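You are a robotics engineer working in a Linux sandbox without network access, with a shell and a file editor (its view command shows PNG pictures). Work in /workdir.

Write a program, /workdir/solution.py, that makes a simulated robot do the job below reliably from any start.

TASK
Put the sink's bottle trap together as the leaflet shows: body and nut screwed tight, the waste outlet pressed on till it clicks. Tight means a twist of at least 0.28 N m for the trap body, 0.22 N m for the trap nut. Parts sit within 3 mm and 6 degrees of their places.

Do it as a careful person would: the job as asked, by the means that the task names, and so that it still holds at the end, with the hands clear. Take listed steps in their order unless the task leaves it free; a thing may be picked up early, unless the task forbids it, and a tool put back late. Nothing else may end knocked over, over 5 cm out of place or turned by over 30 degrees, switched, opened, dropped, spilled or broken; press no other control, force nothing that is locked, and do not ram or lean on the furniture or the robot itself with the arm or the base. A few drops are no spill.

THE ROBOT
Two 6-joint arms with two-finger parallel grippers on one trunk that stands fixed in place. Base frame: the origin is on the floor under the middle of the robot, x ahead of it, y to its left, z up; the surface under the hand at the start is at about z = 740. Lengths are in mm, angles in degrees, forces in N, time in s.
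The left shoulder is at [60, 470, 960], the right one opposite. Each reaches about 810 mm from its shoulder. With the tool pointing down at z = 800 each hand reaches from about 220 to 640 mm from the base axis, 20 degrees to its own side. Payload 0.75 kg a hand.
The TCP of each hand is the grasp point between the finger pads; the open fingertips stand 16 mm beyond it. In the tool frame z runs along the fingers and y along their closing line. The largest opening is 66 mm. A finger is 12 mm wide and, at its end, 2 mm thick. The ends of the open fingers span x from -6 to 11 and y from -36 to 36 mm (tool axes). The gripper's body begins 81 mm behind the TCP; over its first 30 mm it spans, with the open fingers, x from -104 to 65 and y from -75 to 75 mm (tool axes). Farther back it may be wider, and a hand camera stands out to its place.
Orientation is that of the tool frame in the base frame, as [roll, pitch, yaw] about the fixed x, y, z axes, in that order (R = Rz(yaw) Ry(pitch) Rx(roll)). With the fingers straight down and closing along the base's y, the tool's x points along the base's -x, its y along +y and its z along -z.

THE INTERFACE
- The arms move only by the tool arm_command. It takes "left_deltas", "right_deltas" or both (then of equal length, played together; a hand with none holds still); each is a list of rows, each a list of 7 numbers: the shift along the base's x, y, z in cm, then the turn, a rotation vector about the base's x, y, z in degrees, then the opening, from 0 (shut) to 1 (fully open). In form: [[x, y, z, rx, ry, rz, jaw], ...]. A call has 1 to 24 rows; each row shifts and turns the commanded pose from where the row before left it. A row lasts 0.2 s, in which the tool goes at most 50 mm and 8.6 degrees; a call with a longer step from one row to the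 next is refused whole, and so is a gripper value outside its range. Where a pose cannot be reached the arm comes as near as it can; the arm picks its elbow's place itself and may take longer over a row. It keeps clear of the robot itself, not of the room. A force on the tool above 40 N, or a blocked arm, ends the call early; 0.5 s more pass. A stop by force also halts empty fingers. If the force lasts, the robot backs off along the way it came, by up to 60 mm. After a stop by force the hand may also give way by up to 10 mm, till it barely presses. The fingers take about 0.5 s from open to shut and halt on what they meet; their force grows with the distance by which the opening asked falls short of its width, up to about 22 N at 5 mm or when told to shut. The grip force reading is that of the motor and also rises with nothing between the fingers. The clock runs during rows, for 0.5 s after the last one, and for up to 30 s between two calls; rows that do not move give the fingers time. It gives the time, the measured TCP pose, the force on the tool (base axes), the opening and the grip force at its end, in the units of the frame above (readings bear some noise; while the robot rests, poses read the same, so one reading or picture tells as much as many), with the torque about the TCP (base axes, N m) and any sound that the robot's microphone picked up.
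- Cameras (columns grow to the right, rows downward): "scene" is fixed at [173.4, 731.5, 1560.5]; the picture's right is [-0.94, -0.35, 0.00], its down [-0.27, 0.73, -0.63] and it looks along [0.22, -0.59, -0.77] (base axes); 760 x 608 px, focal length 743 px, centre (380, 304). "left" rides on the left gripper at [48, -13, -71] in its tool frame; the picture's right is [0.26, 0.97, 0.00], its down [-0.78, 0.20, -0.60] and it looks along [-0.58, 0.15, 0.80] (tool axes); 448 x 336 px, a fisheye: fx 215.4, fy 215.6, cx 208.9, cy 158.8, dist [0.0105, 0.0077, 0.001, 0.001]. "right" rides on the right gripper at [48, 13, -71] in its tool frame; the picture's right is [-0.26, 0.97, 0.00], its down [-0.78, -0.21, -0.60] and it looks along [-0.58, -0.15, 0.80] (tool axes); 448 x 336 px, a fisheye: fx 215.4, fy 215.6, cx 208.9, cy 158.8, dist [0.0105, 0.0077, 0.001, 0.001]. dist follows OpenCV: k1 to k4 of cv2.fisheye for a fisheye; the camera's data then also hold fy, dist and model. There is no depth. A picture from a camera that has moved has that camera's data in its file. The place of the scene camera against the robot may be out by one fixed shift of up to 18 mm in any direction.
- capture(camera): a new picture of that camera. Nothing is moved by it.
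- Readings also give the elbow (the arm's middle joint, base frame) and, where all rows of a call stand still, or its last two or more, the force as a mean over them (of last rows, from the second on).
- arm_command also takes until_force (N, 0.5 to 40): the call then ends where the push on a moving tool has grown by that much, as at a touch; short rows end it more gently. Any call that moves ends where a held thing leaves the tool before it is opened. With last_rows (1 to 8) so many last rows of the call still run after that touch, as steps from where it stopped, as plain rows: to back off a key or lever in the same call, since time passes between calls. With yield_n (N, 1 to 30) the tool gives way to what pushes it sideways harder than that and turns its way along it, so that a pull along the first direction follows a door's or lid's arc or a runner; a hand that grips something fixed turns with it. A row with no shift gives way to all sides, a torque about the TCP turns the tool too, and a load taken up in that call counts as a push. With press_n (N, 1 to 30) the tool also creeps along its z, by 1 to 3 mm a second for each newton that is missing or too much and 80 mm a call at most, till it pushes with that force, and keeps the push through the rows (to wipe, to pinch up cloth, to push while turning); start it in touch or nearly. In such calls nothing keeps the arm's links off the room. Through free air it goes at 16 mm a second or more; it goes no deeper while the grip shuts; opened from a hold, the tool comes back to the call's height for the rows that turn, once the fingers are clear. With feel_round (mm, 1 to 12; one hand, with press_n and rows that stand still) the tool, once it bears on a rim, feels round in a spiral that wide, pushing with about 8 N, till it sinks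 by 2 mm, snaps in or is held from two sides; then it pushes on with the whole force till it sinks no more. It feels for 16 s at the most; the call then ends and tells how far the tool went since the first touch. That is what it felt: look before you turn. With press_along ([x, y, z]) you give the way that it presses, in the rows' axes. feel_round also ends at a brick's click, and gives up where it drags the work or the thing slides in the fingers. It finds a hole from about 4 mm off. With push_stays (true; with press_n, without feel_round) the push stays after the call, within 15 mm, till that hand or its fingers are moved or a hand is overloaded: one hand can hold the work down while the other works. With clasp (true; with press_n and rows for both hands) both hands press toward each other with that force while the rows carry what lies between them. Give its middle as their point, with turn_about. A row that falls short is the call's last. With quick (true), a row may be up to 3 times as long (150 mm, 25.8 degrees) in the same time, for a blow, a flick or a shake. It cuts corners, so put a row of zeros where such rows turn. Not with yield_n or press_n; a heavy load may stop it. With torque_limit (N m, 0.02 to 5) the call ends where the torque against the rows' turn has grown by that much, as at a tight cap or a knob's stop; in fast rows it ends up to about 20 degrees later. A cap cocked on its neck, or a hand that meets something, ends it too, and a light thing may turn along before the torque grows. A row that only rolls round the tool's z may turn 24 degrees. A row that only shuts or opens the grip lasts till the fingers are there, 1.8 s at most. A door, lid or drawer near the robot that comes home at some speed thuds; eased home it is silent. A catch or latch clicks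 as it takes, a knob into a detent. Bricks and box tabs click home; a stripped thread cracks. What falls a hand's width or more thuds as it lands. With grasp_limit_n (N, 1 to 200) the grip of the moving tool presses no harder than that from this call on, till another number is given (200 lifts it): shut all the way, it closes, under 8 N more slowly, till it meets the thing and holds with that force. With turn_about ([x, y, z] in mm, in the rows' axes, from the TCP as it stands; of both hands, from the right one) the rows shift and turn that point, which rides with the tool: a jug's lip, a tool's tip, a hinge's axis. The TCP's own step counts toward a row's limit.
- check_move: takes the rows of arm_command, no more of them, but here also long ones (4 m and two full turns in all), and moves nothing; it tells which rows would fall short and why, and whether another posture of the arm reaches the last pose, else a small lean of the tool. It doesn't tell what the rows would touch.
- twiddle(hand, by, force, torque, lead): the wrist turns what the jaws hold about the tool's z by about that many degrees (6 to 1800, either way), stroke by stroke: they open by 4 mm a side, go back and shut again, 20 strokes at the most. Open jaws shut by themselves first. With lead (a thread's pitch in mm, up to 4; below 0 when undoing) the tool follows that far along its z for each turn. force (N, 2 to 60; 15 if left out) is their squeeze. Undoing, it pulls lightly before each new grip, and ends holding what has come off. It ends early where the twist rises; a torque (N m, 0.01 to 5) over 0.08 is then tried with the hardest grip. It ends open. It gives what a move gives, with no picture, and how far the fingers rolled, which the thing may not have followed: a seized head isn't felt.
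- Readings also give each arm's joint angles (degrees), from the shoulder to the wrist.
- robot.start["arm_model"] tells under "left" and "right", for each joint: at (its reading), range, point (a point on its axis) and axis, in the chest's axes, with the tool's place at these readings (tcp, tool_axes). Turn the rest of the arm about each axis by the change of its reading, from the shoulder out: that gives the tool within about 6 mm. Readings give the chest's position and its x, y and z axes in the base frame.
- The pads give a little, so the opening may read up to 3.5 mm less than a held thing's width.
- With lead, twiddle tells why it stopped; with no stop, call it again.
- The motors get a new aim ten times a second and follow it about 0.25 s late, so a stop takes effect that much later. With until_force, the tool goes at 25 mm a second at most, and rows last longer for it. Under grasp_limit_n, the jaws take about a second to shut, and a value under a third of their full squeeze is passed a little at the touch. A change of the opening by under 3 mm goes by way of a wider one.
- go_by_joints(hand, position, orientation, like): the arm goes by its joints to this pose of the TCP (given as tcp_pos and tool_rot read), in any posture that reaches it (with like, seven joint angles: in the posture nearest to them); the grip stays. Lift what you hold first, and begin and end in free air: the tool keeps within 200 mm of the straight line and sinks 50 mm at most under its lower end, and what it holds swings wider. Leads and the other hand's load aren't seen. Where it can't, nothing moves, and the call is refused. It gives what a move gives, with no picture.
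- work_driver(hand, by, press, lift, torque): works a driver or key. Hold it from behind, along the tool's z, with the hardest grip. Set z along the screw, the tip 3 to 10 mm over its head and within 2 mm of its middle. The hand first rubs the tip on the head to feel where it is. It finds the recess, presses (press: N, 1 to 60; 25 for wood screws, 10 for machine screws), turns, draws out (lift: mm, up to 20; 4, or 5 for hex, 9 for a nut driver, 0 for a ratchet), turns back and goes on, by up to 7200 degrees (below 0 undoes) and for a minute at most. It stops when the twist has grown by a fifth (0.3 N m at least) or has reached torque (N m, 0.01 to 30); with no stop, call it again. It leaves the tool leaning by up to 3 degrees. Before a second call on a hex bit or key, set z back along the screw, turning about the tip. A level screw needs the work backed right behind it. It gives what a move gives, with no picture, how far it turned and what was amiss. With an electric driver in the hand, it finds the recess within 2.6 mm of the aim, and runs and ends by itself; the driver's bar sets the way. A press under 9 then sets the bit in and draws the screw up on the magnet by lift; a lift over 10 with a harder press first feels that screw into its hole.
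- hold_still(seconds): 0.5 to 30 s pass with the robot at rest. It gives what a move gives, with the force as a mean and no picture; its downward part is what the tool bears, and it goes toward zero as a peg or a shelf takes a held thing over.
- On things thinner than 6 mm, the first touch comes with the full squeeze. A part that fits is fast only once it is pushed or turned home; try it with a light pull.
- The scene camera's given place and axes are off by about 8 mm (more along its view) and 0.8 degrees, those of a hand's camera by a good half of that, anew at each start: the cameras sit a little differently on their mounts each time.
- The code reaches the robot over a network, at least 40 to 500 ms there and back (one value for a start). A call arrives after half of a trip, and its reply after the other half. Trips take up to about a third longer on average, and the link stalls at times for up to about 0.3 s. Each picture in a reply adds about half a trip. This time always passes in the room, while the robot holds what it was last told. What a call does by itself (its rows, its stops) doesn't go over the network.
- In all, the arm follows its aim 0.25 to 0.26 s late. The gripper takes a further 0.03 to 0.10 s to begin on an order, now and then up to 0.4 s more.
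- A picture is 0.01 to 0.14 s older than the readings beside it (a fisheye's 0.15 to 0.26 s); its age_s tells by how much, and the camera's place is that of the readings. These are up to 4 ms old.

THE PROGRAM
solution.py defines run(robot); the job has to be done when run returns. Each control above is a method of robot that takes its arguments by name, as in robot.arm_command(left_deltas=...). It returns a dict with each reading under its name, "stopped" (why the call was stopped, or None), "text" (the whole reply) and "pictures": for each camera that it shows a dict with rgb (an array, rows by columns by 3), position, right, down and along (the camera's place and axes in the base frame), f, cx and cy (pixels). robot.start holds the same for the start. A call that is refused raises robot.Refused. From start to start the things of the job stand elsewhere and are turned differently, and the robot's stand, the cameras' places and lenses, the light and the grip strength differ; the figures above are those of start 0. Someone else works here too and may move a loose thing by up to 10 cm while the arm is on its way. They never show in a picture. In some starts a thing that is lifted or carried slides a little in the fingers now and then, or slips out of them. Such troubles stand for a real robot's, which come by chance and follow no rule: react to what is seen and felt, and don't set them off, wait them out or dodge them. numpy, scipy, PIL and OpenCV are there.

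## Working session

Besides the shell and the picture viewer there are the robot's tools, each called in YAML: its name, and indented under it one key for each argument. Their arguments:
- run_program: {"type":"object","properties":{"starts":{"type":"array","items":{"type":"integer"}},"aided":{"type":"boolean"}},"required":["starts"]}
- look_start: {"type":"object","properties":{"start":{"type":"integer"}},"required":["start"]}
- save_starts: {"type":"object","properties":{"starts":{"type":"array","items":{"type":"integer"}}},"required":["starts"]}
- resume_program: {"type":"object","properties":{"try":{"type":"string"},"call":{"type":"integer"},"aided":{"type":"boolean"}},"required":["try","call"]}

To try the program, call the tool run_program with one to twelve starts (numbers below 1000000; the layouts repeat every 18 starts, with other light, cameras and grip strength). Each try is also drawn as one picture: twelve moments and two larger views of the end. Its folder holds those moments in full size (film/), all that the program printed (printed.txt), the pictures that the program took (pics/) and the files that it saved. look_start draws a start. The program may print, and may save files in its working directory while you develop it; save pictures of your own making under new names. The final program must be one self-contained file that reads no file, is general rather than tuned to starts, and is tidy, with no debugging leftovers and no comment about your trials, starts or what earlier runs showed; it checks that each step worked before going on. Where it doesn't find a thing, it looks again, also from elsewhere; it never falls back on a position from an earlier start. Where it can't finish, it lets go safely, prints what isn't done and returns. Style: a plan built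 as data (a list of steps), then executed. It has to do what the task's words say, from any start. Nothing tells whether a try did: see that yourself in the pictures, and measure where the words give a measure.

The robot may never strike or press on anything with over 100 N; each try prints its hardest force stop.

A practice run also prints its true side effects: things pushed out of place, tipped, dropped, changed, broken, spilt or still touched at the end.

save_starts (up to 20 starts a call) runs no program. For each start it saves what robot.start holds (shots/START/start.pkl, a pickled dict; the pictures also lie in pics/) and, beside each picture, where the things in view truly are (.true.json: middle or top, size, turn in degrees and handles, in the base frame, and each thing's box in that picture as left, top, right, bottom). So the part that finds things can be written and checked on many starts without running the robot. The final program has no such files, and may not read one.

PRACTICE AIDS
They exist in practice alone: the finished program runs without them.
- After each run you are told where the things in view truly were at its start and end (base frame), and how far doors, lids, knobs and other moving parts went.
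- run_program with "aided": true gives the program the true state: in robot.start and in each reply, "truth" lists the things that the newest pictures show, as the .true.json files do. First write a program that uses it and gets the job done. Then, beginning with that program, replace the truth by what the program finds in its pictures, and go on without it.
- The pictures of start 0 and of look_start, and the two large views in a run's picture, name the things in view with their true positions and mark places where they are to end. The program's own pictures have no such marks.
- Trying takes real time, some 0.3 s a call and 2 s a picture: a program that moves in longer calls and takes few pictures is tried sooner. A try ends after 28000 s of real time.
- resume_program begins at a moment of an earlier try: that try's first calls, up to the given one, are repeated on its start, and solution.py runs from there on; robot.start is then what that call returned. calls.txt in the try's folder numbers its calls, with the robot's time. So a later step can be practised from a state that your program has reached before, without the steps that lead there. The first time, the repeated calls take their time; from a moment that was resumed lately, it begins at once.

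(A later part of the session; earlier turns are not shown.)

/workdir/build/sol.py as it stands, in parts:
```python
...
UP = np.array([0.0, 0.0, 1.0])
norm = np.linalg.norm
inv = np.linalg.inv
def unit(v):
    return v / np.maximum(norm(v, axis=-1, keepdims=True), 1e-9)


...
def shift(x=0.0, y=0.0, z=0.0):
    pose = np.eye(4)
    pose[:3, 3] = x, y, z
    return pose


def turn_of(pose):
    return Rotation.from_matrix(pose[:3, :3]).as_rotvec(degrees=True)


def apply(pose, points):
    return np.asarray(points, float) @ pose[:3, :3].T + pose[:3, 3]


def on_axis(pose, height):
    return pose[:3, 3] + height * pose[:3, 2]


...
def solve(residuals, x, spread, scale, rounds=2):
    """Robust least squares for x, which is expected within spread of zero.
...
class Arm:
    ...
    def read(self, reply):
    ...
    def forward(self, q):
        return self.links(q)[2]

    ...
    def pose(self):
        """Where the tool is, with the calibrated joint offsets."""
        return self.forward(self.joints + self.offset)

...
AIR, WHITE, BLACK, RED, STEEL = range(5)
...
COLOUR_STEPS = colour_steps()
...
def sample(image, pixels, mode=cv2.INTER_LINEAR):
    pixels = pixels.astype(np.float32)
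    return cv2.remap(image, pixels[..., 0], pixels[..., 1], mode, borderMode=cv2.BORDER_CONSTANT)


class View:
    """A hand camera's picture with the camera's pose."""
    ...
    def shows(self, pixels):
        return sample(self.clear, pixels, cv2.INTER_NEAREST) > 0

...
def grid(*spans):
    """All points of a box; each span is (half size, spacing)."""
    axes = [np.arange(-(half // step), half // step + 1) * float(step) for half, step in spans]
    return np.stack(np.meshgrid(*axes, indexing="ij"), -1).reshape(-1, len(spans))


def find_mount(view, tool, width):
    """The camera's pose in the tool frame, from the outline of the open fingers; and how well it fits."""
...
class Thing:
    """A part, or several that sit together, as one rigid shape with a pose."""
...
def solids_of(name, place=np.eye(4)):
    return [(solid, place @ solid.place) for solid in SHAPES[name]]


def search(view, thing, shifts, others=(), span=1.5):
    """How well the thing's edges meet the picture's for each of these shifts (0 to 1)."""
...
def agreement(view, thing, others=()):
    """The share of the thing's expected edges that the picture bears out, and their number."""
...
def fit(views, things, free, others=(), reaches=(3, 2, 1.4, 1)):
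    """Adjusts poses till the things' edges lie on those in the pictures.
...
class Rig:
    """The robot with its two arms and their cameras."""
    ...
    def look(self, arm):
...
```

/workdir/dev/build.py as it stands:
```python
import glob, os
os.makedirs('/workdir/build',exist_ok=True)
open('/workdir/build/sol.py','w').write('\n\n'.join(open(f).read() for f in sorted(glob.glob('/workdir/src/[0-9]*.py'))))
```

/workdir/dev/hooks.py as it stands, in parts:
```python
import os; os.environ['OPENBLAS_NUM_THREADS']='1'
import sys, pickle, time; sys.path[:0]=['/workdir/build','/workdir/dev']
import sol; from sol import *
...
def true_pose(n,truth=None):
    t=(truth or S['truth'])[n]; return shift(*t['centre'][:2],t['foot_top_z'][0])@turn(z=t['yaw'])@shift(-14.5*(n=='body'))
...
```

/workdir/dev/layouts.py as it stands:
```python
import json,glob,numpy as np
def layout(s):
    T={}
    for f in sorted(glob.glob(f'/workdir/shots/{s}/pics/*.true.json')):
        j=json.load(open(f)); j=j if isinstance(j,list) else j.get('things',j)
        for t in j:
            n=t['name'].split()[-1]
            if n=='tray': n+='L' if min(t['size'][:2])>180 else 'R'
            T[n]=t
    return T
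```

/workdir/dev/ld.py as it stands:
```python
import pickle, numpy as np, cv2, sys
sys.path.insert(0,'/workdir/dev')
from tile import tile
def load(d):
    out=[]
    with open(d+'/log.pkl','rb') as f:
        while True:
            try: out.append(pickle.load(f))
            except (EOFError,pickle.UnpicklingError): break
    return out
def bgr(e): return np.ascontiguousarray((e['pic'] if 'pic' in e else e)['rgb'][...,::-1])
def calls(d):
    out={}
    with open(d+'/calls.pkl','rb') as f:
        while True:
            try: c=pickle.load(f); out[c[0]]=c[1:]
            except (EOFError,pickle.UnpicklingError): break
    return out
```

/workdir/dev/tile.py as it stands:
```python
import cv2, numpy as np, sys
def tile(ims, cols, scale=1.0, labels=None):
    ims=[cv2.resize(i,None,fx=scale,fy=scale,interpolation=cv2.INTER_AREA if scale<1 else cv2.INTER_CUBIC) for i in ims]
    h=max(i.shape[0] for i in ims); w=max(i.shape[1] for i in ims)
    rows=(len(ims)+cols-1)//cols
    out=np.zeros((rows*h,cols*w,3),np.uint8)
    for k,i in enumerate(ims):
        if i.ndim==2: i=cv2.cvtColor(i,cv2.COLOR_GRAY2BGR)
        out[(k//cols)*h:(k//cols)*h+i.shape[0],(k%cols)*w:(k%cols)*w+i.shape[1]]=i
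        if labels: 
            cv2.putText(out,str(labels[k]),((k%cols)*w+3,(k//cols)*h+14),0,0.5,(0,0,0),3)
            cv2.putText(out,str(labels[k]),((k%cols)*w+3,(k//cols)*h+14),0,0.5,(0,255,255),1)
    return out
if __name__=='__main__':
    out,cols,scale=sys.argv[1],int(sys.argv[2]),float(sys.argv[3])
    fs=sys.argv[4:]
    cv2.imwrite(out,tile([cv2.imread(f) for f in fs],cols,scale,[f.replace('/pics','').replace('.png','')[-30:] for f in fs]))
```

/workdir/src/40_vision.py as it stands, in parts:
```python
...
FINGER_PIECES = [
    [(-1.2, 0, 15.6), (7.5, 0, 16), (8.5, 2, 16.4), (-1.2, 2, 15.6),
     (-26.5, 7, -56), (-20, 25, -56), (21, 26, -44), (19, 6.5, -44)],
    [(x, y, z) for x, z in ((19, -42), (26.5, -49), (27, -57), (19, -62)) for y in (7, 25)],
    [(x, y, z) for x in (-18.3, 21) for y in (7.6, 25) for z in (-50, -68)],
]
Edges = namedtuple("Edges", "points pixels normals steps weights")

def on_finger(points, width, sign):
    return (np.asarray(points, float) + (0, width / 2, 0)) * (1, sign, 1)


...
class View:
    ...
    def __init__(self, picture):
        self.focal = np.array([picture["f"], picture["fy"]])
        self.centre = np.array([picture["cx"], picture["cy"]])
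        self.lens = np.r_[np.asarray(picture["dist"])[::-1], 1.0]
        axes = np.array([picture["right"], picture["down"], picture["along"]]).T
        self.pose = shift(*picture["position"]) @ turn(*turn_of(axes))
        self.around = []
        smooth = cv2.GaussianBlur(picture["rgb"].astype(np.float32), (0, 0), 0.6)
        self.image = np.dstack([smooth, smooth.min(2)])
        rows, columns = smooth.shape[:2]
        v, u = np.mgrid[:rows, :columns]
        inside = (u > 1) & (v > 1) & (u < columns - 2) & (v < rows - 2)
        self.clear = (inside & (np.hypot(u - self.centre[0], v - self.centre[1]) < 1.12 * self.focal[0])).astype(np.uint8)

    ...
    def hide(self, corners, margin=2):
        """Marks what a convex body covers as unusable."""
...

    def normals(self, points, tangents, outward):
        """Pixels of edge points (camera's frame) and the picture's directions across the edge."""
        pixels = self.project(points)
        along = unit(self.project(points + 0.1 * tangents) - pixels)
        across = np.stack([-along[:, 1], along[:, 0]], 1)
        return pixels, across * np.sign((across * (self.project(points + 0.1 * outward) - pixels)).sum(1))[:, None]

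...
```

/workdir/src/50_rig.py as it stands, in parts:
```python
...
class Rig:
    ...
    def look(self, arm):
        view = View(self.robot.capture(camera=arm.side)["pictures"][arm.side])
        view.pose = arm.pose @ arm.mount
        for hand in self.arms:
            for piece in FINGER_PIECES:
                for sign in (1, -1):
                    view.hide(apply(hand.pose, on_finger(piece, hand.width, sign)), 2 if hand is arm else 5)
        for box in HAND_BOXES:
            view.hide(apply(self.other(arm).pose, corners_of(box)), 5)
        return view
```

View /workdir/view/s.png

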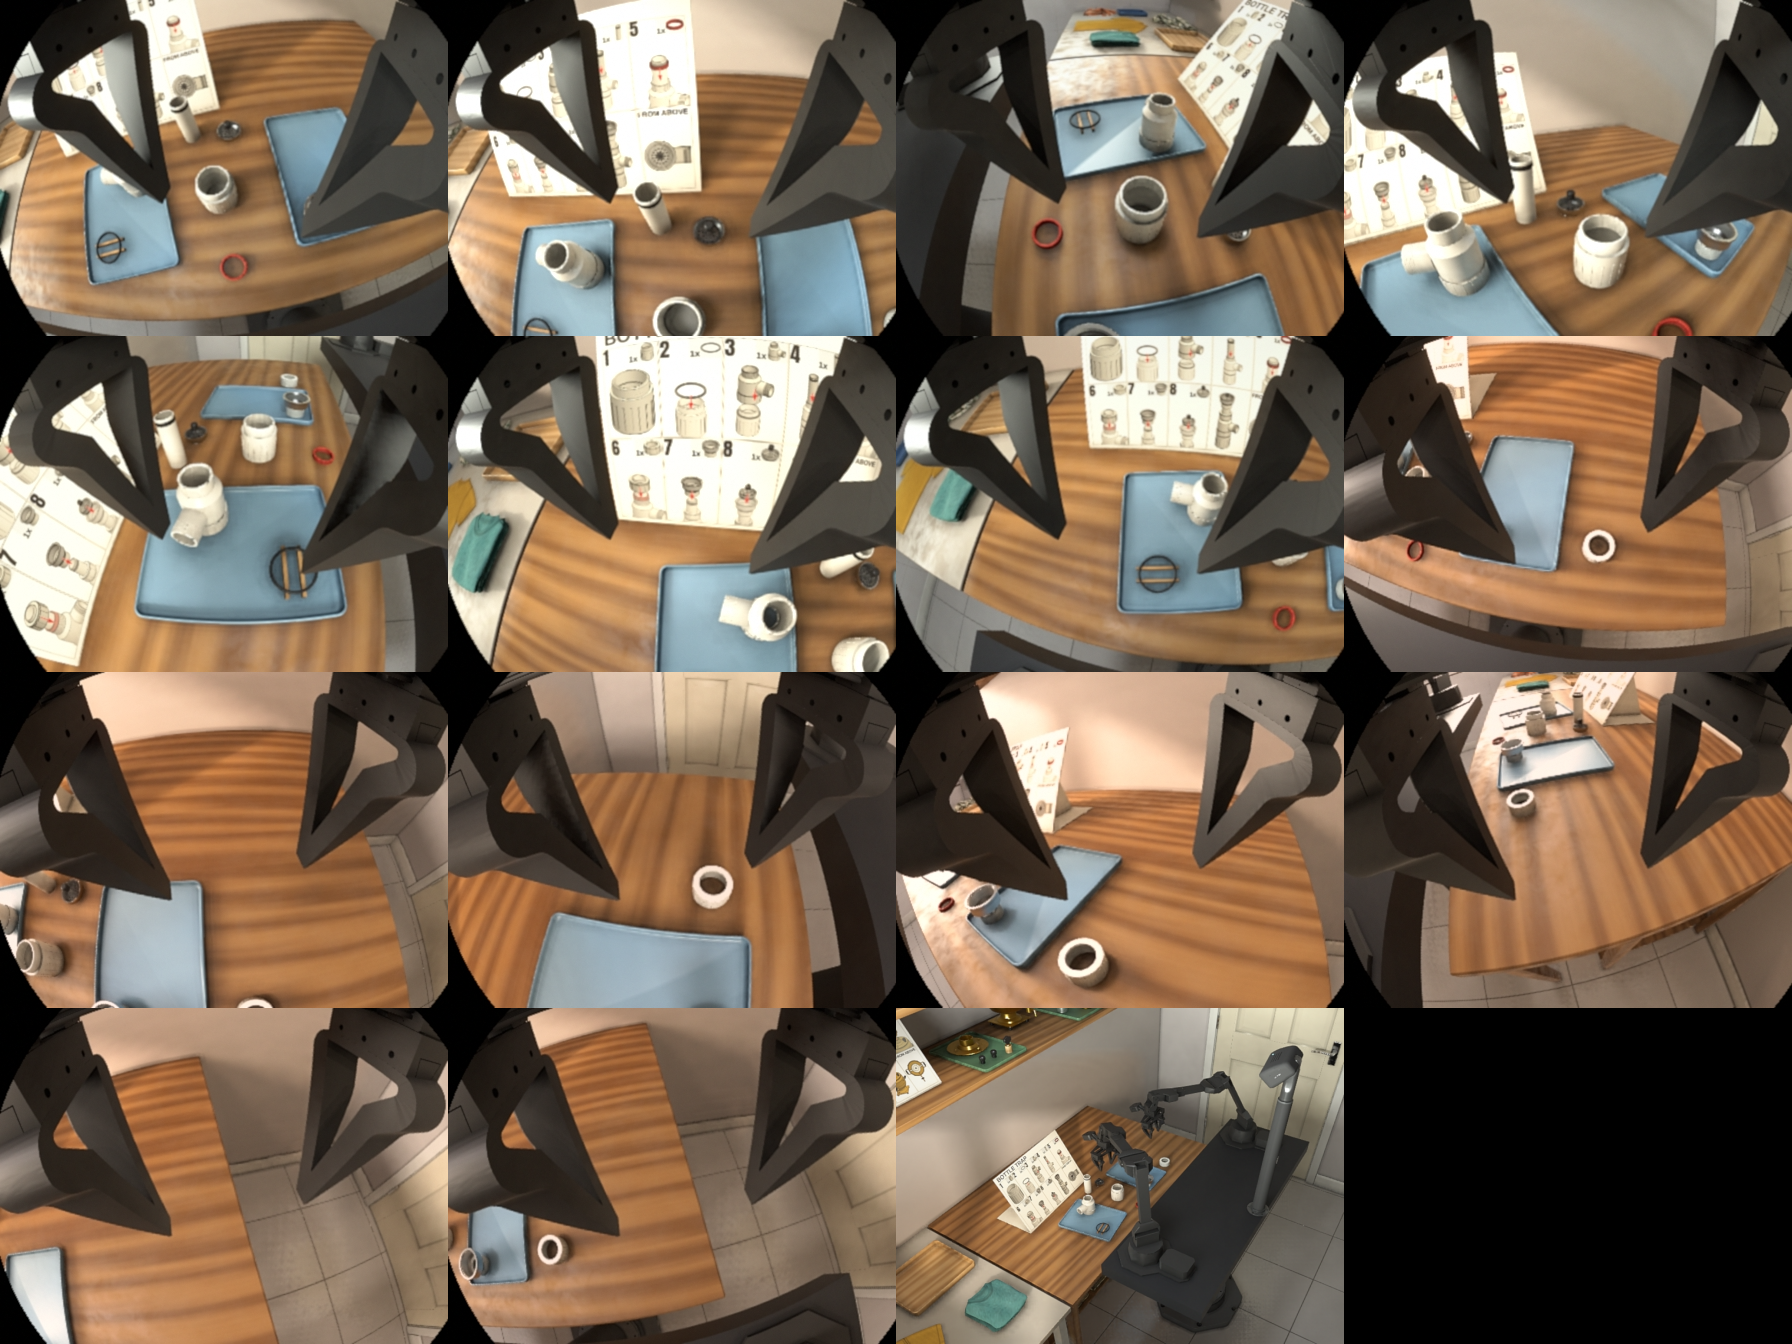

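```bash
cd /workdir && rm -f view/*
cat > dev/sv.py <<'E'
from hooks import *
from ld import *
from layouts import layout
STARTS=[18,19,21,23,25,26,28,29,30,31,34,35]
class Fake:
    def __init__(s,start): s.start=start
    def capture(s,camera): return {'pictures':{camera:s.pic}}
def survey_views(s):
    d=f'/workdir/runs/017_start{s}'; r=Fake(pickle.load(open(d+'/start.pkl','rb'))); g=Rig(r); out=[]
    for e in load(d):
        for a,q,w in zip(g.arms,e['joints'],e['width']): a.joints,a.width=q,w
        r.pic=e['pic']; out.append(g.look(g.arms[e['cam']=='right']))
    return g,out,e['truth']
E
cd dev && python3 - <<'E'
from sv import *
import glob
for d in sorted(glob.glob('../runs/01[0-5]*')):
    if os.path.exists(d+'/calls.pkl'):
        C=calls(d); print(d,[round(max(r.get(h+'_gripper_force',0) for _,_,r in C.values()),1) for h in('left','right')])
ims=[]
for s in STARTS:
    d=f'/workdir/runs/017_start{s}'; L=load(d); st=pickle.load(open(d+'/start.pkl','rb'))
    ims+=[cv2.resize(bgr(L[k])[::-1,::-1],None,fx=.6,fy=.6,interpolation=cv2.INTER_AREA) for k in(0,10)]
    for h in('left','right'):
        M=[find_mount(View(e['pic']),e['reading'],e['width'][h=='right']) for e in L if e['cam']==h]
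        P=np.array([np.r_[m[:3,3],turn_of(m@inv(M[0][0]))] for m,q in M]); print(s,h,P[:,:3].mean(0),np.round(np.ptp(P,axis=0),2).tolist(),'q %.2f %.2f'%(min(q for m,q in M),max(q for m,q in M)))
cv2.imwrite('../view/s.png',np.vstack([np.hstack(ims[i:i+6]) for i in range(0,24,6)]))
E
```

```text
../runs/010_start14 [25.6, 0.2]
../runs/010_start32 [24.8, 0.2]
../runs/010_start50 [32.7, 0.2]
../runs/011_start14 [25.3, 0.2]
../runs/012_start14 [25.6, 0.2]
../runs/013_start14 [25.4, 25.5]
../runs/014_start14 [25.5, 25.4]
../runs/015_start14 [25.7, 25.2]
18 left [ 46.5 -15.6 -71.2] [0.16, 0.24, 0.1, 0.06, 0.11, 0.1] q 0.81 0.89
18 right [ 52.7  12.4 -75. ] [0.1, 0.27, 0.1, 0.08, 0.04, 0.13] q 0.84 0.95
19 left [ 48.8 -13.6 -70.3] [0.1, 0.09, 0.08, 0.03, 0.12, 0.06] q 0.80 0.89
19 right [ 49.9  13.7 -77.7] [0.13, 0.3, 0.17, 0.08, 0.1, 0.18] q 0.80 0.95
21 left [ 46.   -8.8 -67. ] [0.03, 0.09, 0.2, 0.03, 0.03, 0.05] q 0.79 0.88
21 right [ 46.8  17.2 -64.4] [0.1, 0.26, 0.06, 0.08, 0.06, 0.14] q 0.77 0.93
23 left [ 43.3  -8.9 -65.1] [0.07, 0.12, 0.14, 0.06, 0.07, 0.06] q 0.78 0.86
23 right [ 50.1  13.6 -81.6] [0.07, 0.23, 0.14, 0.06, 0.03, 0.09] q 0.85 0.92
25 left [ 46.9  -7.6 -70.5] [0.1, 0.18, 0.13, 0.08, 0.11, 0.1] q 0.80 0.88
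25 right [ 49.3  11.2 -73. ] [0.12, 0.31, 0.07, 0.06, 0.06, 0.13] q 0.81 0.95
26 left [ 46.2 -10.9 -71.7] [0.12, 0.3, 0.15, 0.11, 0.12, 0.16] q 0.79 0.90
26 right [ 46.5  10.4 -69.7] [0.14, 0.3, 0.05, 0.09, 0.13, 0.13] q 0.69 0.96
28 left [ 55.  -14.8 -71.2] [0.04, 0.07, 0.07, 0.03, 0.05, 0.04] q 0.80 0.87
28 right [ 53.9   9.  -69.7] [0.08, 0.17, 0.04, 0.05, 0.05, 0.06] q 0.82 0.95
29 left [ 52.2 -11.7 -76.3] [0.12, 0.27, 0.18, 0.11, 0.1, 0.15] q 0.78 0.90
29 right [ 49.5  10.9 -76.5] [0.09, 0.15, 0.05, 0.04, 0.07, 0.07] q 0.76 0.94
30 left [ 45.1  -8.4 -68.6] [0.05, 0.19, 0.1, 0.08, 0.05, 0.11] q 0.79 0.88
30 right [ 55.7  10.8 -76.9] [0.12, 0.21, 0.08, 0.04, 0.07, 0.09] q 0.81 0.94
31 left [ 40.9 -15.  -65.3] [0.07, 0.08, 0.15, 0.05, 0.02, 0.06] q 0.76 0.86
31 right [ 45.8  14.8 -69.3] [0.17, 0.37, 0.05, 0.11, 0.11, 0.22] q 0.78 0.94
34 left [ 46.1 -12.3 -72.9] [0.06, 0.14, 0.11, 0.06, 0.08, 0.06] q 0.82 0.93
34 right [ 48.9   9.9 -67.5] [0.12, 0.15, 0.06, 0.05, 0.05, 0.07] q 0.81 0.97
35 left [ 50.1 -11.4 -72.9] [0.03, 0.11, 0.1, 0.05, 0.05, 0.05] q 0.82 0.90
35 right [ 47.8  17.6 -69.9] [0.1, 0.22, 0.06, 0.05, 0.05, 0.1] q 0.81 0.94
```

View /workdir/view/s.png

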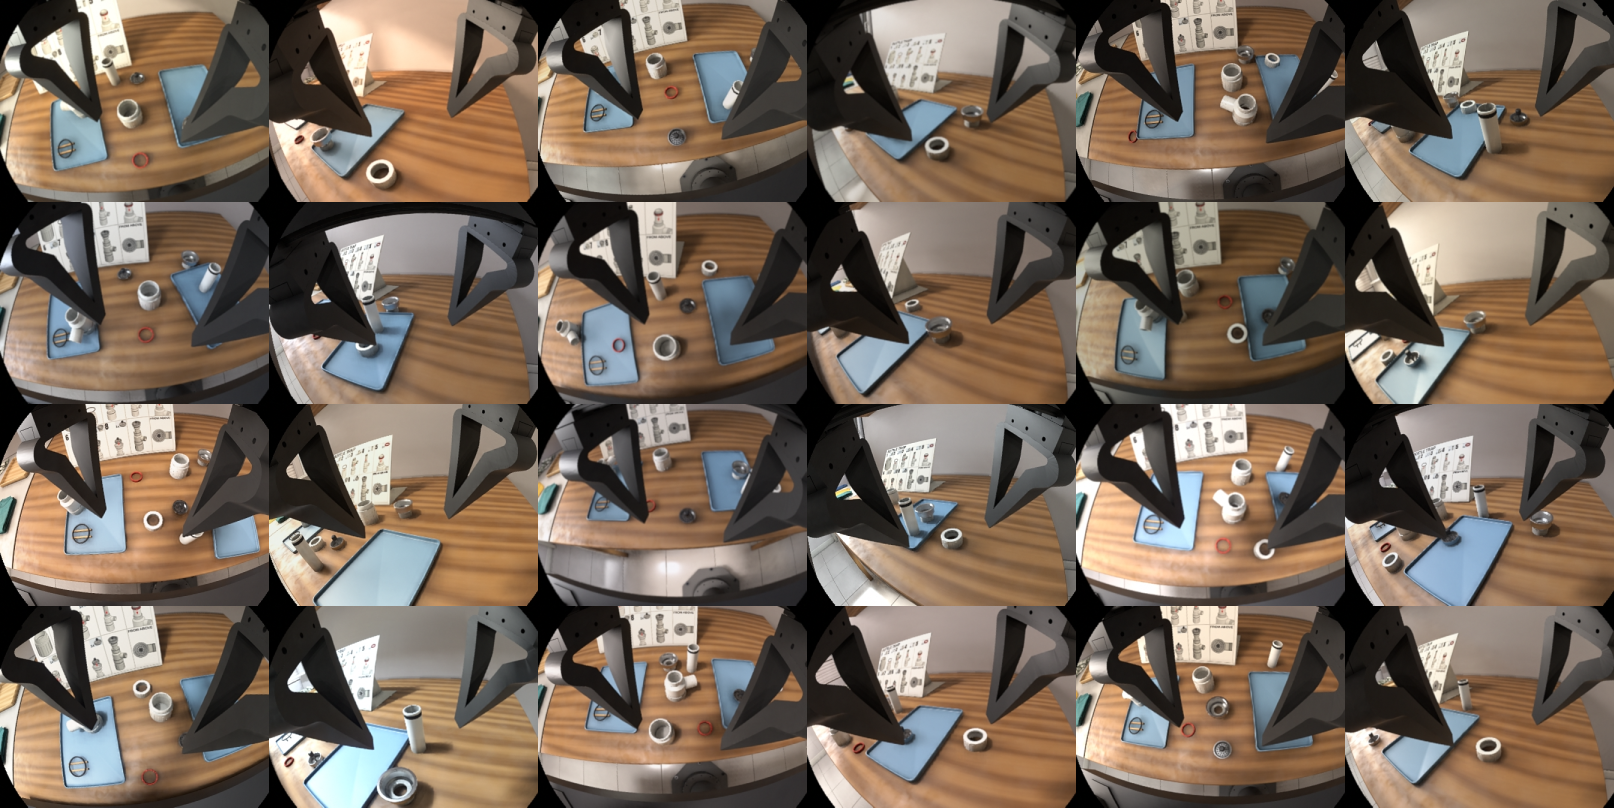

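```bash
cd /workdir && cat > dev/build.py <<'E'
import glob, os, re
os.makedirs('/workdir/build',exist_ok=True)
text='\n\n'.join(open(f).read() for f in sorted(glob.glob('/workdir/src/[0-9]*.py')))
open('/workdir/build/sol.py','w').write(re.sub(r'(?m)^(\s*)#D ',r'\1',text))
open('/workdir/build/final.py','w').write(re.sub(r'(?m)^ *#D .*\n','',text))
E
cat > src/32_parts.py <<'E'
# grip: height of the fingertips on the part; width: its width there;
# ring: inner and outer radius, height and stuff of the ring by which it is spotted.
Part = namedtuple("Part", "grip width ring")
PARTS = {
    "cup": Part(38, 57, (21.8, 24.3, 65.8, WHITE)),
    "seal": Part(-1.5, 57.5, (25.6, 29.2, 2, BLACK)),
    "body": Part(72, 38.7, (16.4, 19.9, 83.8, WHITE)),
    "pipe": Part(72, 30.8, (13.6, 15.8, 99.5, WHITE)),
    "washer": Part(2, 38.3, (16.4, 19.8, 5, RED)),
    "nut": Part(9, 47.5, (16.6, 24.3, 23.4, WHITE)),
    "outlet": Part(35, 59, (24.9, 29.5, 42, STEEL)),
    "sieve": Part(28, 12.6, (19.8, 21.8, 16, STEEL)),
}
E
cat > src/45_spotting.py <<'E'
# ---------------------------------------------------------------- finding the parts

TABLE = 740.0
TRAY_FLOOR, TRAY_RIM, STICKS = 4.0, 13.0, 12.0


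def ring_places(view, name, count=5):
    """The places in a picture that look most like the part's ring, as points of the part's foot."""
    inner, outer, height, stuff = PARTS[name].ring
    feet = grid((280, 2), (280, 2), (0, 1)).reshape(281, 281, 3)
    feet += (*on_axis(view.pose, 250)[:2], TABLE + (STICKS if name == "seal" else TRAY_FLOOR / 2))
    pixels = view.pixels(feet + height * UP)
    colour = COLOUR_STEPS[AIR, BLACK if stuff == STEEL else stuff]
    plan = np.where(view.shows(pixels), sample(view.image, pixels) @ colour, np.nan).astype(np.float32)
    score = np.zeros_like(plan)
    for angle in np.radians(np.arange(0, 360, 15)):
        inside, on, outside = (cv2.warpAffine(plan, np.array([[1, 0, r * np.cos(angle)], [0, 1, r * np.sin(angle)]]),
                                              plan.shape, borderValue=np.nan)
                               for r in (inner - 2, (inner + outer) / 2, outer + 2))
        for step in (on - inside, on - outside):
            step = np.abs(step) if stuff == STEEL else step
            score += np.fmax(step / (np.abs(step) + 20), -0.1)
    peaks = np.flatnonzero((score == cv2.dilate(score, np.ones((15, 15)))) & (score > 8))
    return feet.reshape(-1, 3)[peaks[np.argsort(-score.flat[peaks])[:count]]]


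def sightings(view, name):
    """(how well it fits, thing) for each place where the picture may show the part standing."""
    found = []
    for foot in ring_places(view, name):
        thing = Thing(solids_of(name)[:1], shift(*foot))
        shifts = grid((6, 1.5), (6, 1.5), (0, 1))
        thing.pose = shift(*foot + shifts[search(view, thing, shifts).argmax()])
        fit([view], [thing], [(thing, thing.pose @ shift(z=PARTS[name].ring[2]), [3, 3, 1, 8, 8, 6])], reaches=(2.5, 1.5))
        found.append((agreement(view, thing), thing))
    return found
E
python3 dev/build.py && cd dev && cat > t6.py <<'E'
from sv import *
from multiprocessing import Pool
def job(s):
    g,V,T=survey_views(s); R=[]; t=time.time()
    for i,v in enumerate(V):
        for n in PARTS:
            P=true_pose(n,T); c=on_axis(P,PARTS[n].ring[2]); ring=c+apply(np.eye(4),[[np.cos(a)*25,np.sin(a)*25,0] for a in np.arange(8)*np.pi/4])
            vis=v.shows(v.pixels(ring)[None]).mean(); d=norm(c-v.pose[:3,3])
            R.append((s,i,n,vis,d,[(q,m,norm(on_axis(th.pose,PARTS[n].ring[2])-c),th.pose) for (q,m),th in sightings(v,n)]))
    print(s,time.time()-t); return R
if __name__=='__main__':
    R=sum(Pool(2).map(job,STARTS),[]); pickle.dump(R,open('/tmp/R.pkl','wb'))
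    for n in PARTS:
        r=[x for x in R if x[2]==n]; vis=[x for x in r if x[3]>.9 and x[4]<400]
        tq=[max([c[0] for c in x[5] if c[2]<35],default=0) for x in vis]; fq=[max([c[0] for c in x[5] if c[2]>50],default=0) for x in r]
        rank=[min([k for k,c in enumerate(x[5]) if c[2]<35],default=5) for x in vis]
        print(n,len(vis),np.bincount(rank),'true',np.round(np.percentile(tq,[10,25,50,90]),2).tolist(),'false',np.round(np.percentile(fq,[50,90,99]),2).tolist())
E
python3 t6.py
```

```text
18 8.326674461364746
19 8.612757205963135
25 8.336254835128784
26 8.509816408157349
30 9.023844242095947
31 9.074957609176636
21 8.38866901397705
23 8.601891279220581
28 8.680590629577637
29 8.935269355773926
34 8.973541498184204
35 8.738210916519165
cup 44 [ 4  1  2  1  2 34] true [0.0, 0.0, 0.0, 0.24] false [0.37, 0.5, 0.62]
seal 40 [ 5  4  5  4  0 22] true [0.0, 0.0, 0.0, 0.26] false [0.28, 0.41, 0.48]
body 45 [23  8  3  3  2  6] true [0.0, 0.23, 0.27, 0.5] false [0.36, 0.49, 0.58]
pipe 36 [ 8  2  3  9  3 11] true [0.0, 0.0, 0.3, 0.67] false [0.41, 0.5, 0.6]
washer 38 [ 1  0  1  3  1 32] true [0.0, 0.0, 0.0, 0.13] false [0.43, 0.53, 0.67]
nut 46 [20  8  1  2  2 13] true [0.0, 0.0, 0.25, 0.52] false [0.42, 0.59, 0.66]
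outlet 30 [ 3  2  0  3  0 22] true [0.0, 0.0, 0.0, 0.35] false [0.37, 0.49, 0.55]
sieve 39 [ 1  1  3  6  0 28] true [0.0, 0.0, 0.0, 0.41] false [0.51, 0.65, 0.72]
```

```bash
cd /workdir && sed -i 's|for r in (inner - 2, (inner + outer) / 2, outer + 2))|for r in np.array([inner - 2, (inner + outer) / 2, outer + 2]) / 2)|' src/45_spotting.py && python3 dev/build.py && cd dev && python3 t6.py | tail -8
```

```text
cup 44 [39  3  1  0  0  1] true [0.7, 0.76, 0.79, 0.86] false [0.48, 0.62, 0.75]
seal 40 [38  0  0  0  0  2] true [0.89, 0.93, 0.97, 0.99] false [0.5, 0.62, 0.79]
body 45 [38  6  0  0  0  1] true [0.61, 0.69, 0.75, 0.8] false [0.45, 0.62, 0.74]
pipe 36 [26  6  1  0  0  3] true [0.62, 0.72, 0.83, 0.91] false [0.44, 0.54, 0.72]
washer 38 [30  4  1  0  0  3] true [0.6, 0.73, 0.79, 0.88] false [0.49, 0.67, 0.81]
nut 46 [43  0  2  0  0  1] true [0.74, 0.83, 0.88, 0.95] false [0.51, 0.65, 0.73]
outlet 30 [12  6  5  2  0  5] true [0.0, 0.65, 0.75, 0.84] false [0.51, 0.63, 0.69]
sieve 39 [ 8  7  2  4  2 16] true [0.0, 0.0, 0.65, 0.8] false [0.61, 0.72, 0.81]
```

```bash
cd /workdir && python3 - <<'E'
import re
p='src/50_rig.py'; s=open(p).read()
s=s.replace("""        view.pose = arm.pose @ arm.mount
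""","""        view.arm, view.joints, view.pose = arm, arm.joints, arm.pose @ arm.mount
""")
open(p,'w').write(s)
p='src/40_vision.py'; s=open(p).read()
s=s.replace("        self.around = []\n","        self.arm, self.joints, self.around = None, None, []\n")
open(p,'w').write(s)
open('src/45_spotting.py','a').write('''

def calibrate(arms, views, seen):
    """Finds the joint offsets with which all pictures agree on where the parts stand.

    seen lists (view, name, the ring's middle in the camera's frame).
    """
    names = sorted({name for _, name, _ in seen})
    first = np.array([[*np.median([apply(v.pose, p)[:2] for v, n, p in seen if n == name], 0),
                       TABLE + (STICKS if name == "seal" else TRAY_FLOOR / 2) + PARTS[name].ring[2]] for name in names])

    def residuals(x):
        for arm, offset in zip(arms, x[:12].reshape(2, 6)):
            arm.offset = offset
        drift = []
        for view in views:
            tool = view.arm.forward(view.joints + view.arm.offset)
            view.pose = tool @ view.arm.mount
            drift.append((tool - view.arm.forward(view.joints))[:3, 3] / 20)
        places = dict(zip(names, first + x[12:].reshape(-1, 3)))
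        errors = [(apply(inv(view.pose), places[name]) - point, point) for view, name, point in seen]
        errors = np.concatenate([(e - 0.85 * (e @ unit(p)) * unit(p)) * 200 / norm(p) for e, p in errors] + drift)
        return errors, np.ones(len(errors))

    spread = np.r_[np.tile([1.5, 1.5, 2, 4, 3, 4], 2), np.tile([50, 50, 2], len(names))]
    x = np.zeros(len(spread))
    for scale in (20, 8, 4, 2):
        x, _ = solve(residuals, x, spread, scale)
    residuals(x)
''')
E
python3 dev/build.py && cd dev && cat > t7.py <<'E'
from sv import *
R=pickle.load(open('/tmp/R.pkl','rb')); OFF={}; ims=[]
for s in STARTS:
    g,V,T=survey_views(s); seen=[]
    for s_,i,n,vis,d,C in R:
        C=[c for c in C if s_==s and c[2]<35 and c[0]>.66]
        if C: seen.append((V[i],n,apply(inv(V[i].pose),on_axis(max(C,key=lambda c:c[0])[3],PARTS[n].ring[2]))))
    calibrate(g.arms,V,seen); OFF[s]=[a.offset for a in g.arms]
    E=[]
    for v,n,p in seen:
        c=on_axis(true_pose(n,T),PARTS[n].ring[2]); r=v.pose[:3,:3]@p; E.append(v.pose[:3,3]+r*(c[2]-v.pose[2,3])/r[2]-c)
    E=np.array(E); print(s,len(seen),sum(v.arm is g.arms[1] for v,_,_ in seen),*OFF[s],'err',np.median(E,0)[:2],np.percentile(norm(E,axis=1),[50,90]))
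    G=grid((400,4),(600,4),(0,1)).reshape(201,301,3)[::-1,::-1]+(520,80,745); A=[]
    for v in V:
        px=v.pixels(G); ok=v.shows(px)&(unit(G-v.pose[:3,3])[...,2]<-.35); im=sample(v.image,px)[...,:3]; A.append(np.where(ok[...,None],im,np.nan))
    A=np.array(A); w=(A[...,0]-A[...,2])/(A.sum(-1)+30)
    import warnings; warnings.simplefilter('ignore')
    cls=np.dstack([(w<-.04).sum(0),0*w[0],(w>.17).sum(0)]); cls=np.nan_to_num(cls/np.maximum(1,(~np.isnan(w)).sum(0))[...,None])*255
    if s in STARTS[::2]: ims.append(np.nan_to_num(np.nanmedian(A,0))[...,::-1])
    ims.append(cls)
pickle.dump(OFF,open('/tmp/OFF.pkl','wb')); ims+=[0*ims[0]]*2
cv2.imwrite('../view/s.png',np.vstack([np.hstack(ims[i:i+5]) for i in range(0,20,5)]).astype(np.uint8))
E
rm -f ../view/*; python3 t7.py
```

```text
18 20 6 [ 1.4 -0.1  0.1 -4.2 -1.8 -2.1] [-0.1 -0.4  0.1  0.4  0.6 -0.3] err [5.7 2.2] [6.1 7.7]
19 32 7 [-0.2 -0.4  0.4  0.3 -0.9 -3.3] [ 0.9 -0.3 -0.1 -3.  -0.2 -2.2] err [ 0.8 -0.8] [1.9 3.7]
21 38 17 [ 0.8 -0.   0.2 -2.9 -0.4  1.3] [-0.1  0.2 -0.7  1.6  0.5  1.3] err [-0.2  2.2] [2.6 5.2]
23 32 12 [ 0.9  0.1 -0.1 -2.4 -1.2 -0.6] [-0.9 -0.2  0.3  1.6  0.2 -2.7] err [2.  0.6] [2.7 3.7]
25 25 5 [ 0.7 -0.2  0.2 -1.2 -1.9 -1.7] [-0.  -0.8  0.6 -1.4  1.2 -0.5] err [ 4.7 -0.5] [4.9 6.3]
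26 23 3 [-0.8 -0.4 -0.   1.9 -1.4 -1. ] [-0.9  0.4 -0.4  3.8 -0.8  2.7] err [ 7.5 -0.8] [7.6 8.5]
28 35 9 [ 0.1 -0.2  0.1  0.  -1.6  1.5] [-0.5  0.  -0.3  1.  -0.5  4.9] err [ 4.9 -0.7] [5.2 7.1]
29 31 12 [ 1.2  0.  -0.  -2.5 -1.6  4.4] [-0.4 -0.3  0.6  0.6 -0.4 -1.4] err [1.6 0.3] [1.8 4.1]
30 37 15 [ 0.1 -0.6  0.4  1.3 -3.2  1.5] [-0.9 -0.4  0.4  1.2 -0.5  0.2] err [ 5.6 -2.2] [6.6 9. ]
31 22 11 [ 0.5 -0.3  0.4 -2.7  1.6 -3.9] [ 0.  -0.3 -0.2  0.5  1.1  2.5] err [-2.4  2.9] [4.  6.4]
34 37 12 [-0.8 -0.3  0.   2.8 -1.2  0.4] [-1.1 -0.6  0.4  1.2  1.2  1.6] err [ 3.5 -2.9] [5. 7.]
35 33 7 [-0.1 -0.6  0.6  0.4 -0.9  6.6] [ 1.  -0.5  0.8 -2.9  1.1  3.2] err [ 0.6 -0.7] [2.4 9.1]
```

View /workdir/view/s.png

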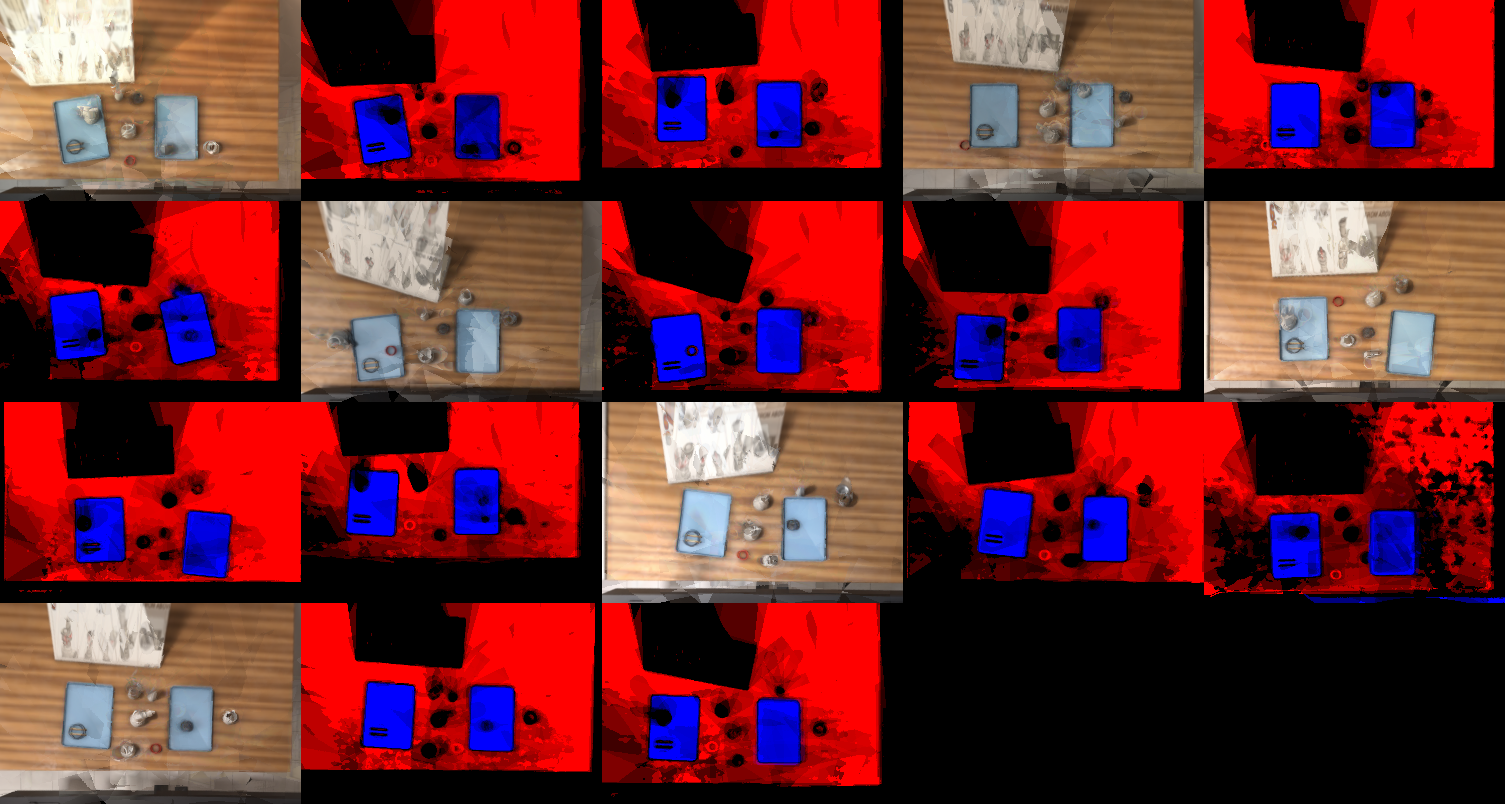

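```bash
cd /workdir && python3 - <<'E'
p='src/45_spotting.py'; s=open(p).read()
cal=s[s.index('def calibrate'):]
s='''# ---------------------------------------------------------------- finding the parts

TABLE = 740.0
TRAY_FLOOR, TRAY_RIM, STICKS = 4.0, 13.0, 12.0
CELL = 2.5
FLOOR = np.dstack(np.meshgrid(np.arange(150, 800, CELL), np.arange(-550, 650, CELL), TABLE, indexing="ij"))


def usual_lift(name):
    return STICKS if name == "seal" else TRAY_FLOOR / 2


def from_above(view, image, height):
    """A picture laid onto the plane at this height over the table; NaN where it shows nothing."""
    pixels = view.pixels(FLOOR + height * UP)
    return np.where(view.shows(pixels), sample(image.astype(np.float32), pixels), np.float32("nan"))


def ring_scores(view, name):
    """For each cell of the floor, how much the picture looks as if the part's ring stood there (0 to 1)."""
    inner, outer, height, stuff = PARTS[name].ring
    warmth = from_above(view, view.warmth, usual_lift(name) + height)
    if stuff == STEEL:
        plan, middle = -300 * np.abs(warmth), (0.5 * inner, inner)
        pairs = [(r, outer + 4) for r in middle]
    else:
        plan = from_above(view, view.image @ COLOUR_STEPS[AIR, stuff], usual_lift(name) + height)
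        pairs = [((inner + outer) / 2, r) for r in (inner - 2, outer + 2)]
    score = np.zeros_like(plan)
    for angle in np.radians(np.arange(0, 360, 22.5)):
        for pair in np.array(pairs) / CELL:
            on, off = (cv2.warpAffine(plan, np.array([[1, 0, r * np.cos(angle)], [0, 1, r * np.sin(angle)]]),
                                      plan.shape[::-1], borderValue=np.nan) for r in pair)
            score += np.fmax((on - off) / (np.abs(on - off) + 20), -0.1) / 32
    amid_table = cv2.blur(np.float32((warmth > WOOD) | (warmth < BLUE)), (41, 41))
    return np.maximum(score, 0) * (amid_table > 0.05 + 0.3 * cv2.blur(np.float32(np.isfinite(warmth)), (41, 41)))


def best_cells(score, count):
    peaks = np.flatnonzero((score == cv2.dilate(score, np.ones((15, 15)))) & (score > 0))
    return FLOOR.reshape(-1, 3)[peaks[np.argsort(-score.flat[peaks])[:count]]]


def sighting(view, name, foot):
    """How well the picture bears out the part standing near a place, and where its ring's middle then is."""
    thing, height = Thing(solids_of(name)[:1], shift(*foot + usual_lift(name) * UP)), PARTS[name].ring[2]
    shifts = grid((4.5, 1.5), (4.5, 1.5), (0, 1))
    thing.pose = shift(*shifts[search(view, thing, shifts).argmax()]) @ thing.pose
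    fit([view], [thing], [(thing, thing.pose @ shift(z=height), [2, 2, 1, 6, 6, 4])], reaches=(2.5, 1.5))
    share, count = agreement(view, thing)
    return share * min(1.0, count / 20), on_axis(thing.pose, height)


def plain_sightings(views):
    """(view, name, the ring's middle in the camera's frame) for parts that single pictures show plainly."""
    seen = []
    for name in ("cup", "seal", "body", "pipe", "washer", "nut"):
        found = [(view, *sighting(view, name, foot)) for view in views
                 for foot in best_cells(ring_scores(view, name), 2)]
        found = [(view, share, point) for view, share, point in found if share > 0.62]
        groups = [[f for f in found if norm(f[2] - point) < 40] for _, _, point in found]
        best = max(groups, key=lambda group: sum(share - 0.55 for _, share, _ in group), default=[])
        seen += [(view, name, apply(inv(view.pose), point)) for view, _, point in best]
    return seen


def candidates(views, name, allowed=True):
    """(how sure, foot) of the places where all these pictures together may show the part standing."""
    found = []
    for foot in best_cells(allowed * sum(ring_scores(view, name) ** 2 for view in views), 5):
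        ring = foot + (usual_lift(name) + PARTS[name].ring[2]) * UP + grid((15, 15), (15, 15), (0, 1))[None]
        near = sorted((v for v in views if v.shows(v.pixels(ring)).mean() > 0.7),
                      key=lambda v: norm(v.pose[:3, 3] - foot))[:5]
        seen = sorted((sighting(view, name, foot) for view in near), key=lambda s: -s[0])[:max(2, len(near) - 1)]
        if seen:
            shares, points = zip(*seen)
            found.append(((sum(shares) + 0.15) / (len(seen) + 0.4), np.r_[np.median(points, 0)[:2], TABLE]))
    return found


'''+cal.replace('''TABLE + (STICKS if name == "seal" else TRAY_FLOOR / 2) +''','TABLE + usual_lift(name) +').replace('/ 20)','/ 12)')
open(p,'w').write(s)
p='src/40_vision.py'; s=open(p).read()
s=s.replace("self.arm, self.joints, self.around = None, None, []","self.arm, self.joints, self.warmth, self.around = None, None, None, []")
s=s.replace('''    def normals(self''','''    def judge_colours(self, grey):
        """Sets warmth, red against blue, with the pixels marked in grey taken as neutral."""
        rgb = self.image[..., :3] + 1
        rgb = rgb / np.median(rgb[grey] / rgb[grey].mean(1, keepdims=True), 0)
        self.warmth = (rgb[..., 0] - rgb[..., 2]) / (rgb.sum(2) + 30)

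    def normals(self''')
s=s.replace('''Edges = namedtuple''','''WOOD, BLUE = 0.14, -0.06
Edges = namedtuple''')
open(p,'w').write(s)
p='src/50_rig.py'; s=open(p).read()
s=s.replace('''        for hand in self.arms:
            for piece in FINGER_PIECES:
                for sign in (1, -1):
                    view.hide(apply(hand.pose, on_finger(piece, hand.width, sign)), 2 if hand is arm else 5)
''','''        whole = view.clear.copy()
        for hand in self.arms:
            for piece in FINGER_PIECES:
                for sign in (1, -1):
                    view.hide(apply(hand.pose, on_finger(piece, hand.width, sign)), 2 if hand is arm else 5)
        view.judge_colours(whole > view.clear)
''')
open(p,'w').write(s)
E
python3 dev/build.py && cd dev && cat > t6.py <<'E'
from sv import *
from multiprocessing import Pool
def job(s):
    g,V,T=survey_views(s); t=time.time(); seen=plain_sightings(V); calibrate(g.arms,V,seen); t1=time.time()-t
    O=pickle.load(open('/tmp/OFF.pkl','rb'))[s]; out=f"{s} n{len(seen)} doff {max(abs(a.offset-o).max() for a,o in zip(g.arms,O)):.1f}"
    for n in PARTS:
        C=candidates(V,n); p=true_pose(n,T)[:2,3]; tq=[(k,q) for k,(q,f) in enumerate(C) if norm(f[:2]-p)<15] or [(9,0)]
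        fq=max([(q,next((m[:3] for m in PARTS if norm(true_pose(m,T)[:2,3]-f[:2])<45),'-')) for q,f in C if norm(f[:2]-p)>=15],default=(0,''))
        out+=f" | {n[:3]}{tq[0][0]} {tq[0][1]:.2f}/{fq[0]:.2f}{fq[1]}"
    W=np.array([from_above(v,v.warmth,6) for v in V]); W=np.sort(np.nan_to_num(W),0)
    im=np.dstack([np.clip(-W[1]*1000,0,255),(W[-1]>WOOD)*60,np.clip(W[-1]*700,0,255)])[::-1,::-1]
    return out+f' {t1:.0f}+{time.time()-t-t1:.0f}s',cv2.resize(im.astype(np.uint8),None,fx=.75,fy=.75)
if __name__=='__main__':
    R=Pool(2).map(job,STARTS); print(*[r[0] for r in R],sep='\n'); ims=[r[1] for r in R]
    cv2.imwrite('../view/s.png',np.vstack([np.hstack(ims[i:i+4]) for i in range(0,12,4)]))
E
rm -f ../view/*; python3 t6.py
```

```text
18 n20 doff 0.5 | cup0 0.79/0.55- | sea0 0.91/0.49nut | bod0 0.70/0.46- | pip9 0.00/0.38bod | was0 0.79/0.50sea | nut0 0.85/0.50out | out9 0.00/0.52cup | sie0 0.67/0.51out 7+8s
19 n28 doff 0.4 | cup0 0.76/0.56bod | sea0 0.92/0.46nut | bod0 0.74/0.41cup | pip0 0.83/0.37- | was0 0.76/0.45sea | nut0 0.83/0.51out | out0 0.74/0.51cup | sie0 0.77/0.48sea 8+9s
21 n28 doff 0.2 | cup0 0.81/0.61bod | sea0 0.91/0.46nut | bod0 0.79/0.38- | pip0 0.86/0.42- | was0 0.78/0.44sea | nut0 0.84/0.41sie | out0 0.75/0.44nut | sie0 0.69/0.53nut 7+8s
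23 n31 doff 0.1 | cup0 0.77/0.42out | sea0 0.89/0.63nut | bod0 0.71/0.36pip | pip0 0.83/0.47nut | was0 0.79/0.45sea | nut0 0.85/0.37- | out0 0.74/0.55cup | sie0 0.72/0.47out 8+8s
25 n17 doff 1.9 | cup0 0.77/0.38out | sea0 0.74/0.40nut | bod9 0.00/0.47cup | pip0 0.81/0.35cup | was0 0.85/0.38sea | nut0 0.82/0.46out | out1 0.59/0.47cup | sie0 0.69/0.52nut 8+9s
26 n21 doff 3.8 | cup0 0.76/0.38out | sea0 0.90/0.46nut | bod0 0.66/0.35pip | pip0 0.74/0.38nut | was0 0.68/0.45sea | nut0 0.87/0.40- | out1 0.43/0.48cup | sie0 0.65/0.51sea 8+8s
28 n25 doff 1.5 | cup0 0.77/0.48bod | sea0 0.92/0.53nut | bod0 0.72/0.48pip | pip2 0.81/0.72pip | was0 0.80/0.50sea | nut0 0.87/0.49out | out0 0.79/0.49cup | sie0 0.76/0.56nut 8+9s
29 n22 doff 0.3 | cup0 0.76/0.39out | sea0 0.90/0.54nut | bod2 0.72/0.47cup | pip0 0.82/0.50pip | was0 0.75/0.43sea | nut0 0.86/0.41out | out0 0.69/0.56cup | sie0 0.68/0.52sea 8+8s
30 n20 doff 0.5 | cup0 0.75/0.59bod | sea0 0.91/0.45nut | bod0 0.75/0.57cup | pip0 0.80/0.36cup | was1 0.82/0.61sie | nut0 0.83/0.47- | out1 0.75/0.50cup | sie0 0.75/0.56sea 7+8s
31 n21 doff 0.5 | cup0 0.82/0.48bod | sea0 0.85/0.50nut | bod0 0.68/0.38- | pip0 0.81/0.37nut | was0 0.82/0.47sea | nut0 0.86/0.48out | out0 0.78/0.45bod | sie0 0.74/0.57nut 6+8s
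34 n27 doff 0.9 | cup0 0.80/0.57bod | sea0 0.91/0.49nut | bod0 0.75/0.44cup | pip0 0.81/0.40bod | was0 0.80/0.58sie | nut0 0.84/0.50out | out0 0.74/0.39- | sie0 0.70/0.52sea 7+8s
35 n22 doff 0.4 | cup0 0.80/0.53bod | sea0 0.93/0.56nut | bod0 0.71/0.58cup | pip0 0.83/0.35nut | was1 0.77/0.66sie | nut0 0.87/0.47- | out0 0.79/0.53cup | sie0 0.75/0.57sea 7+8s
```

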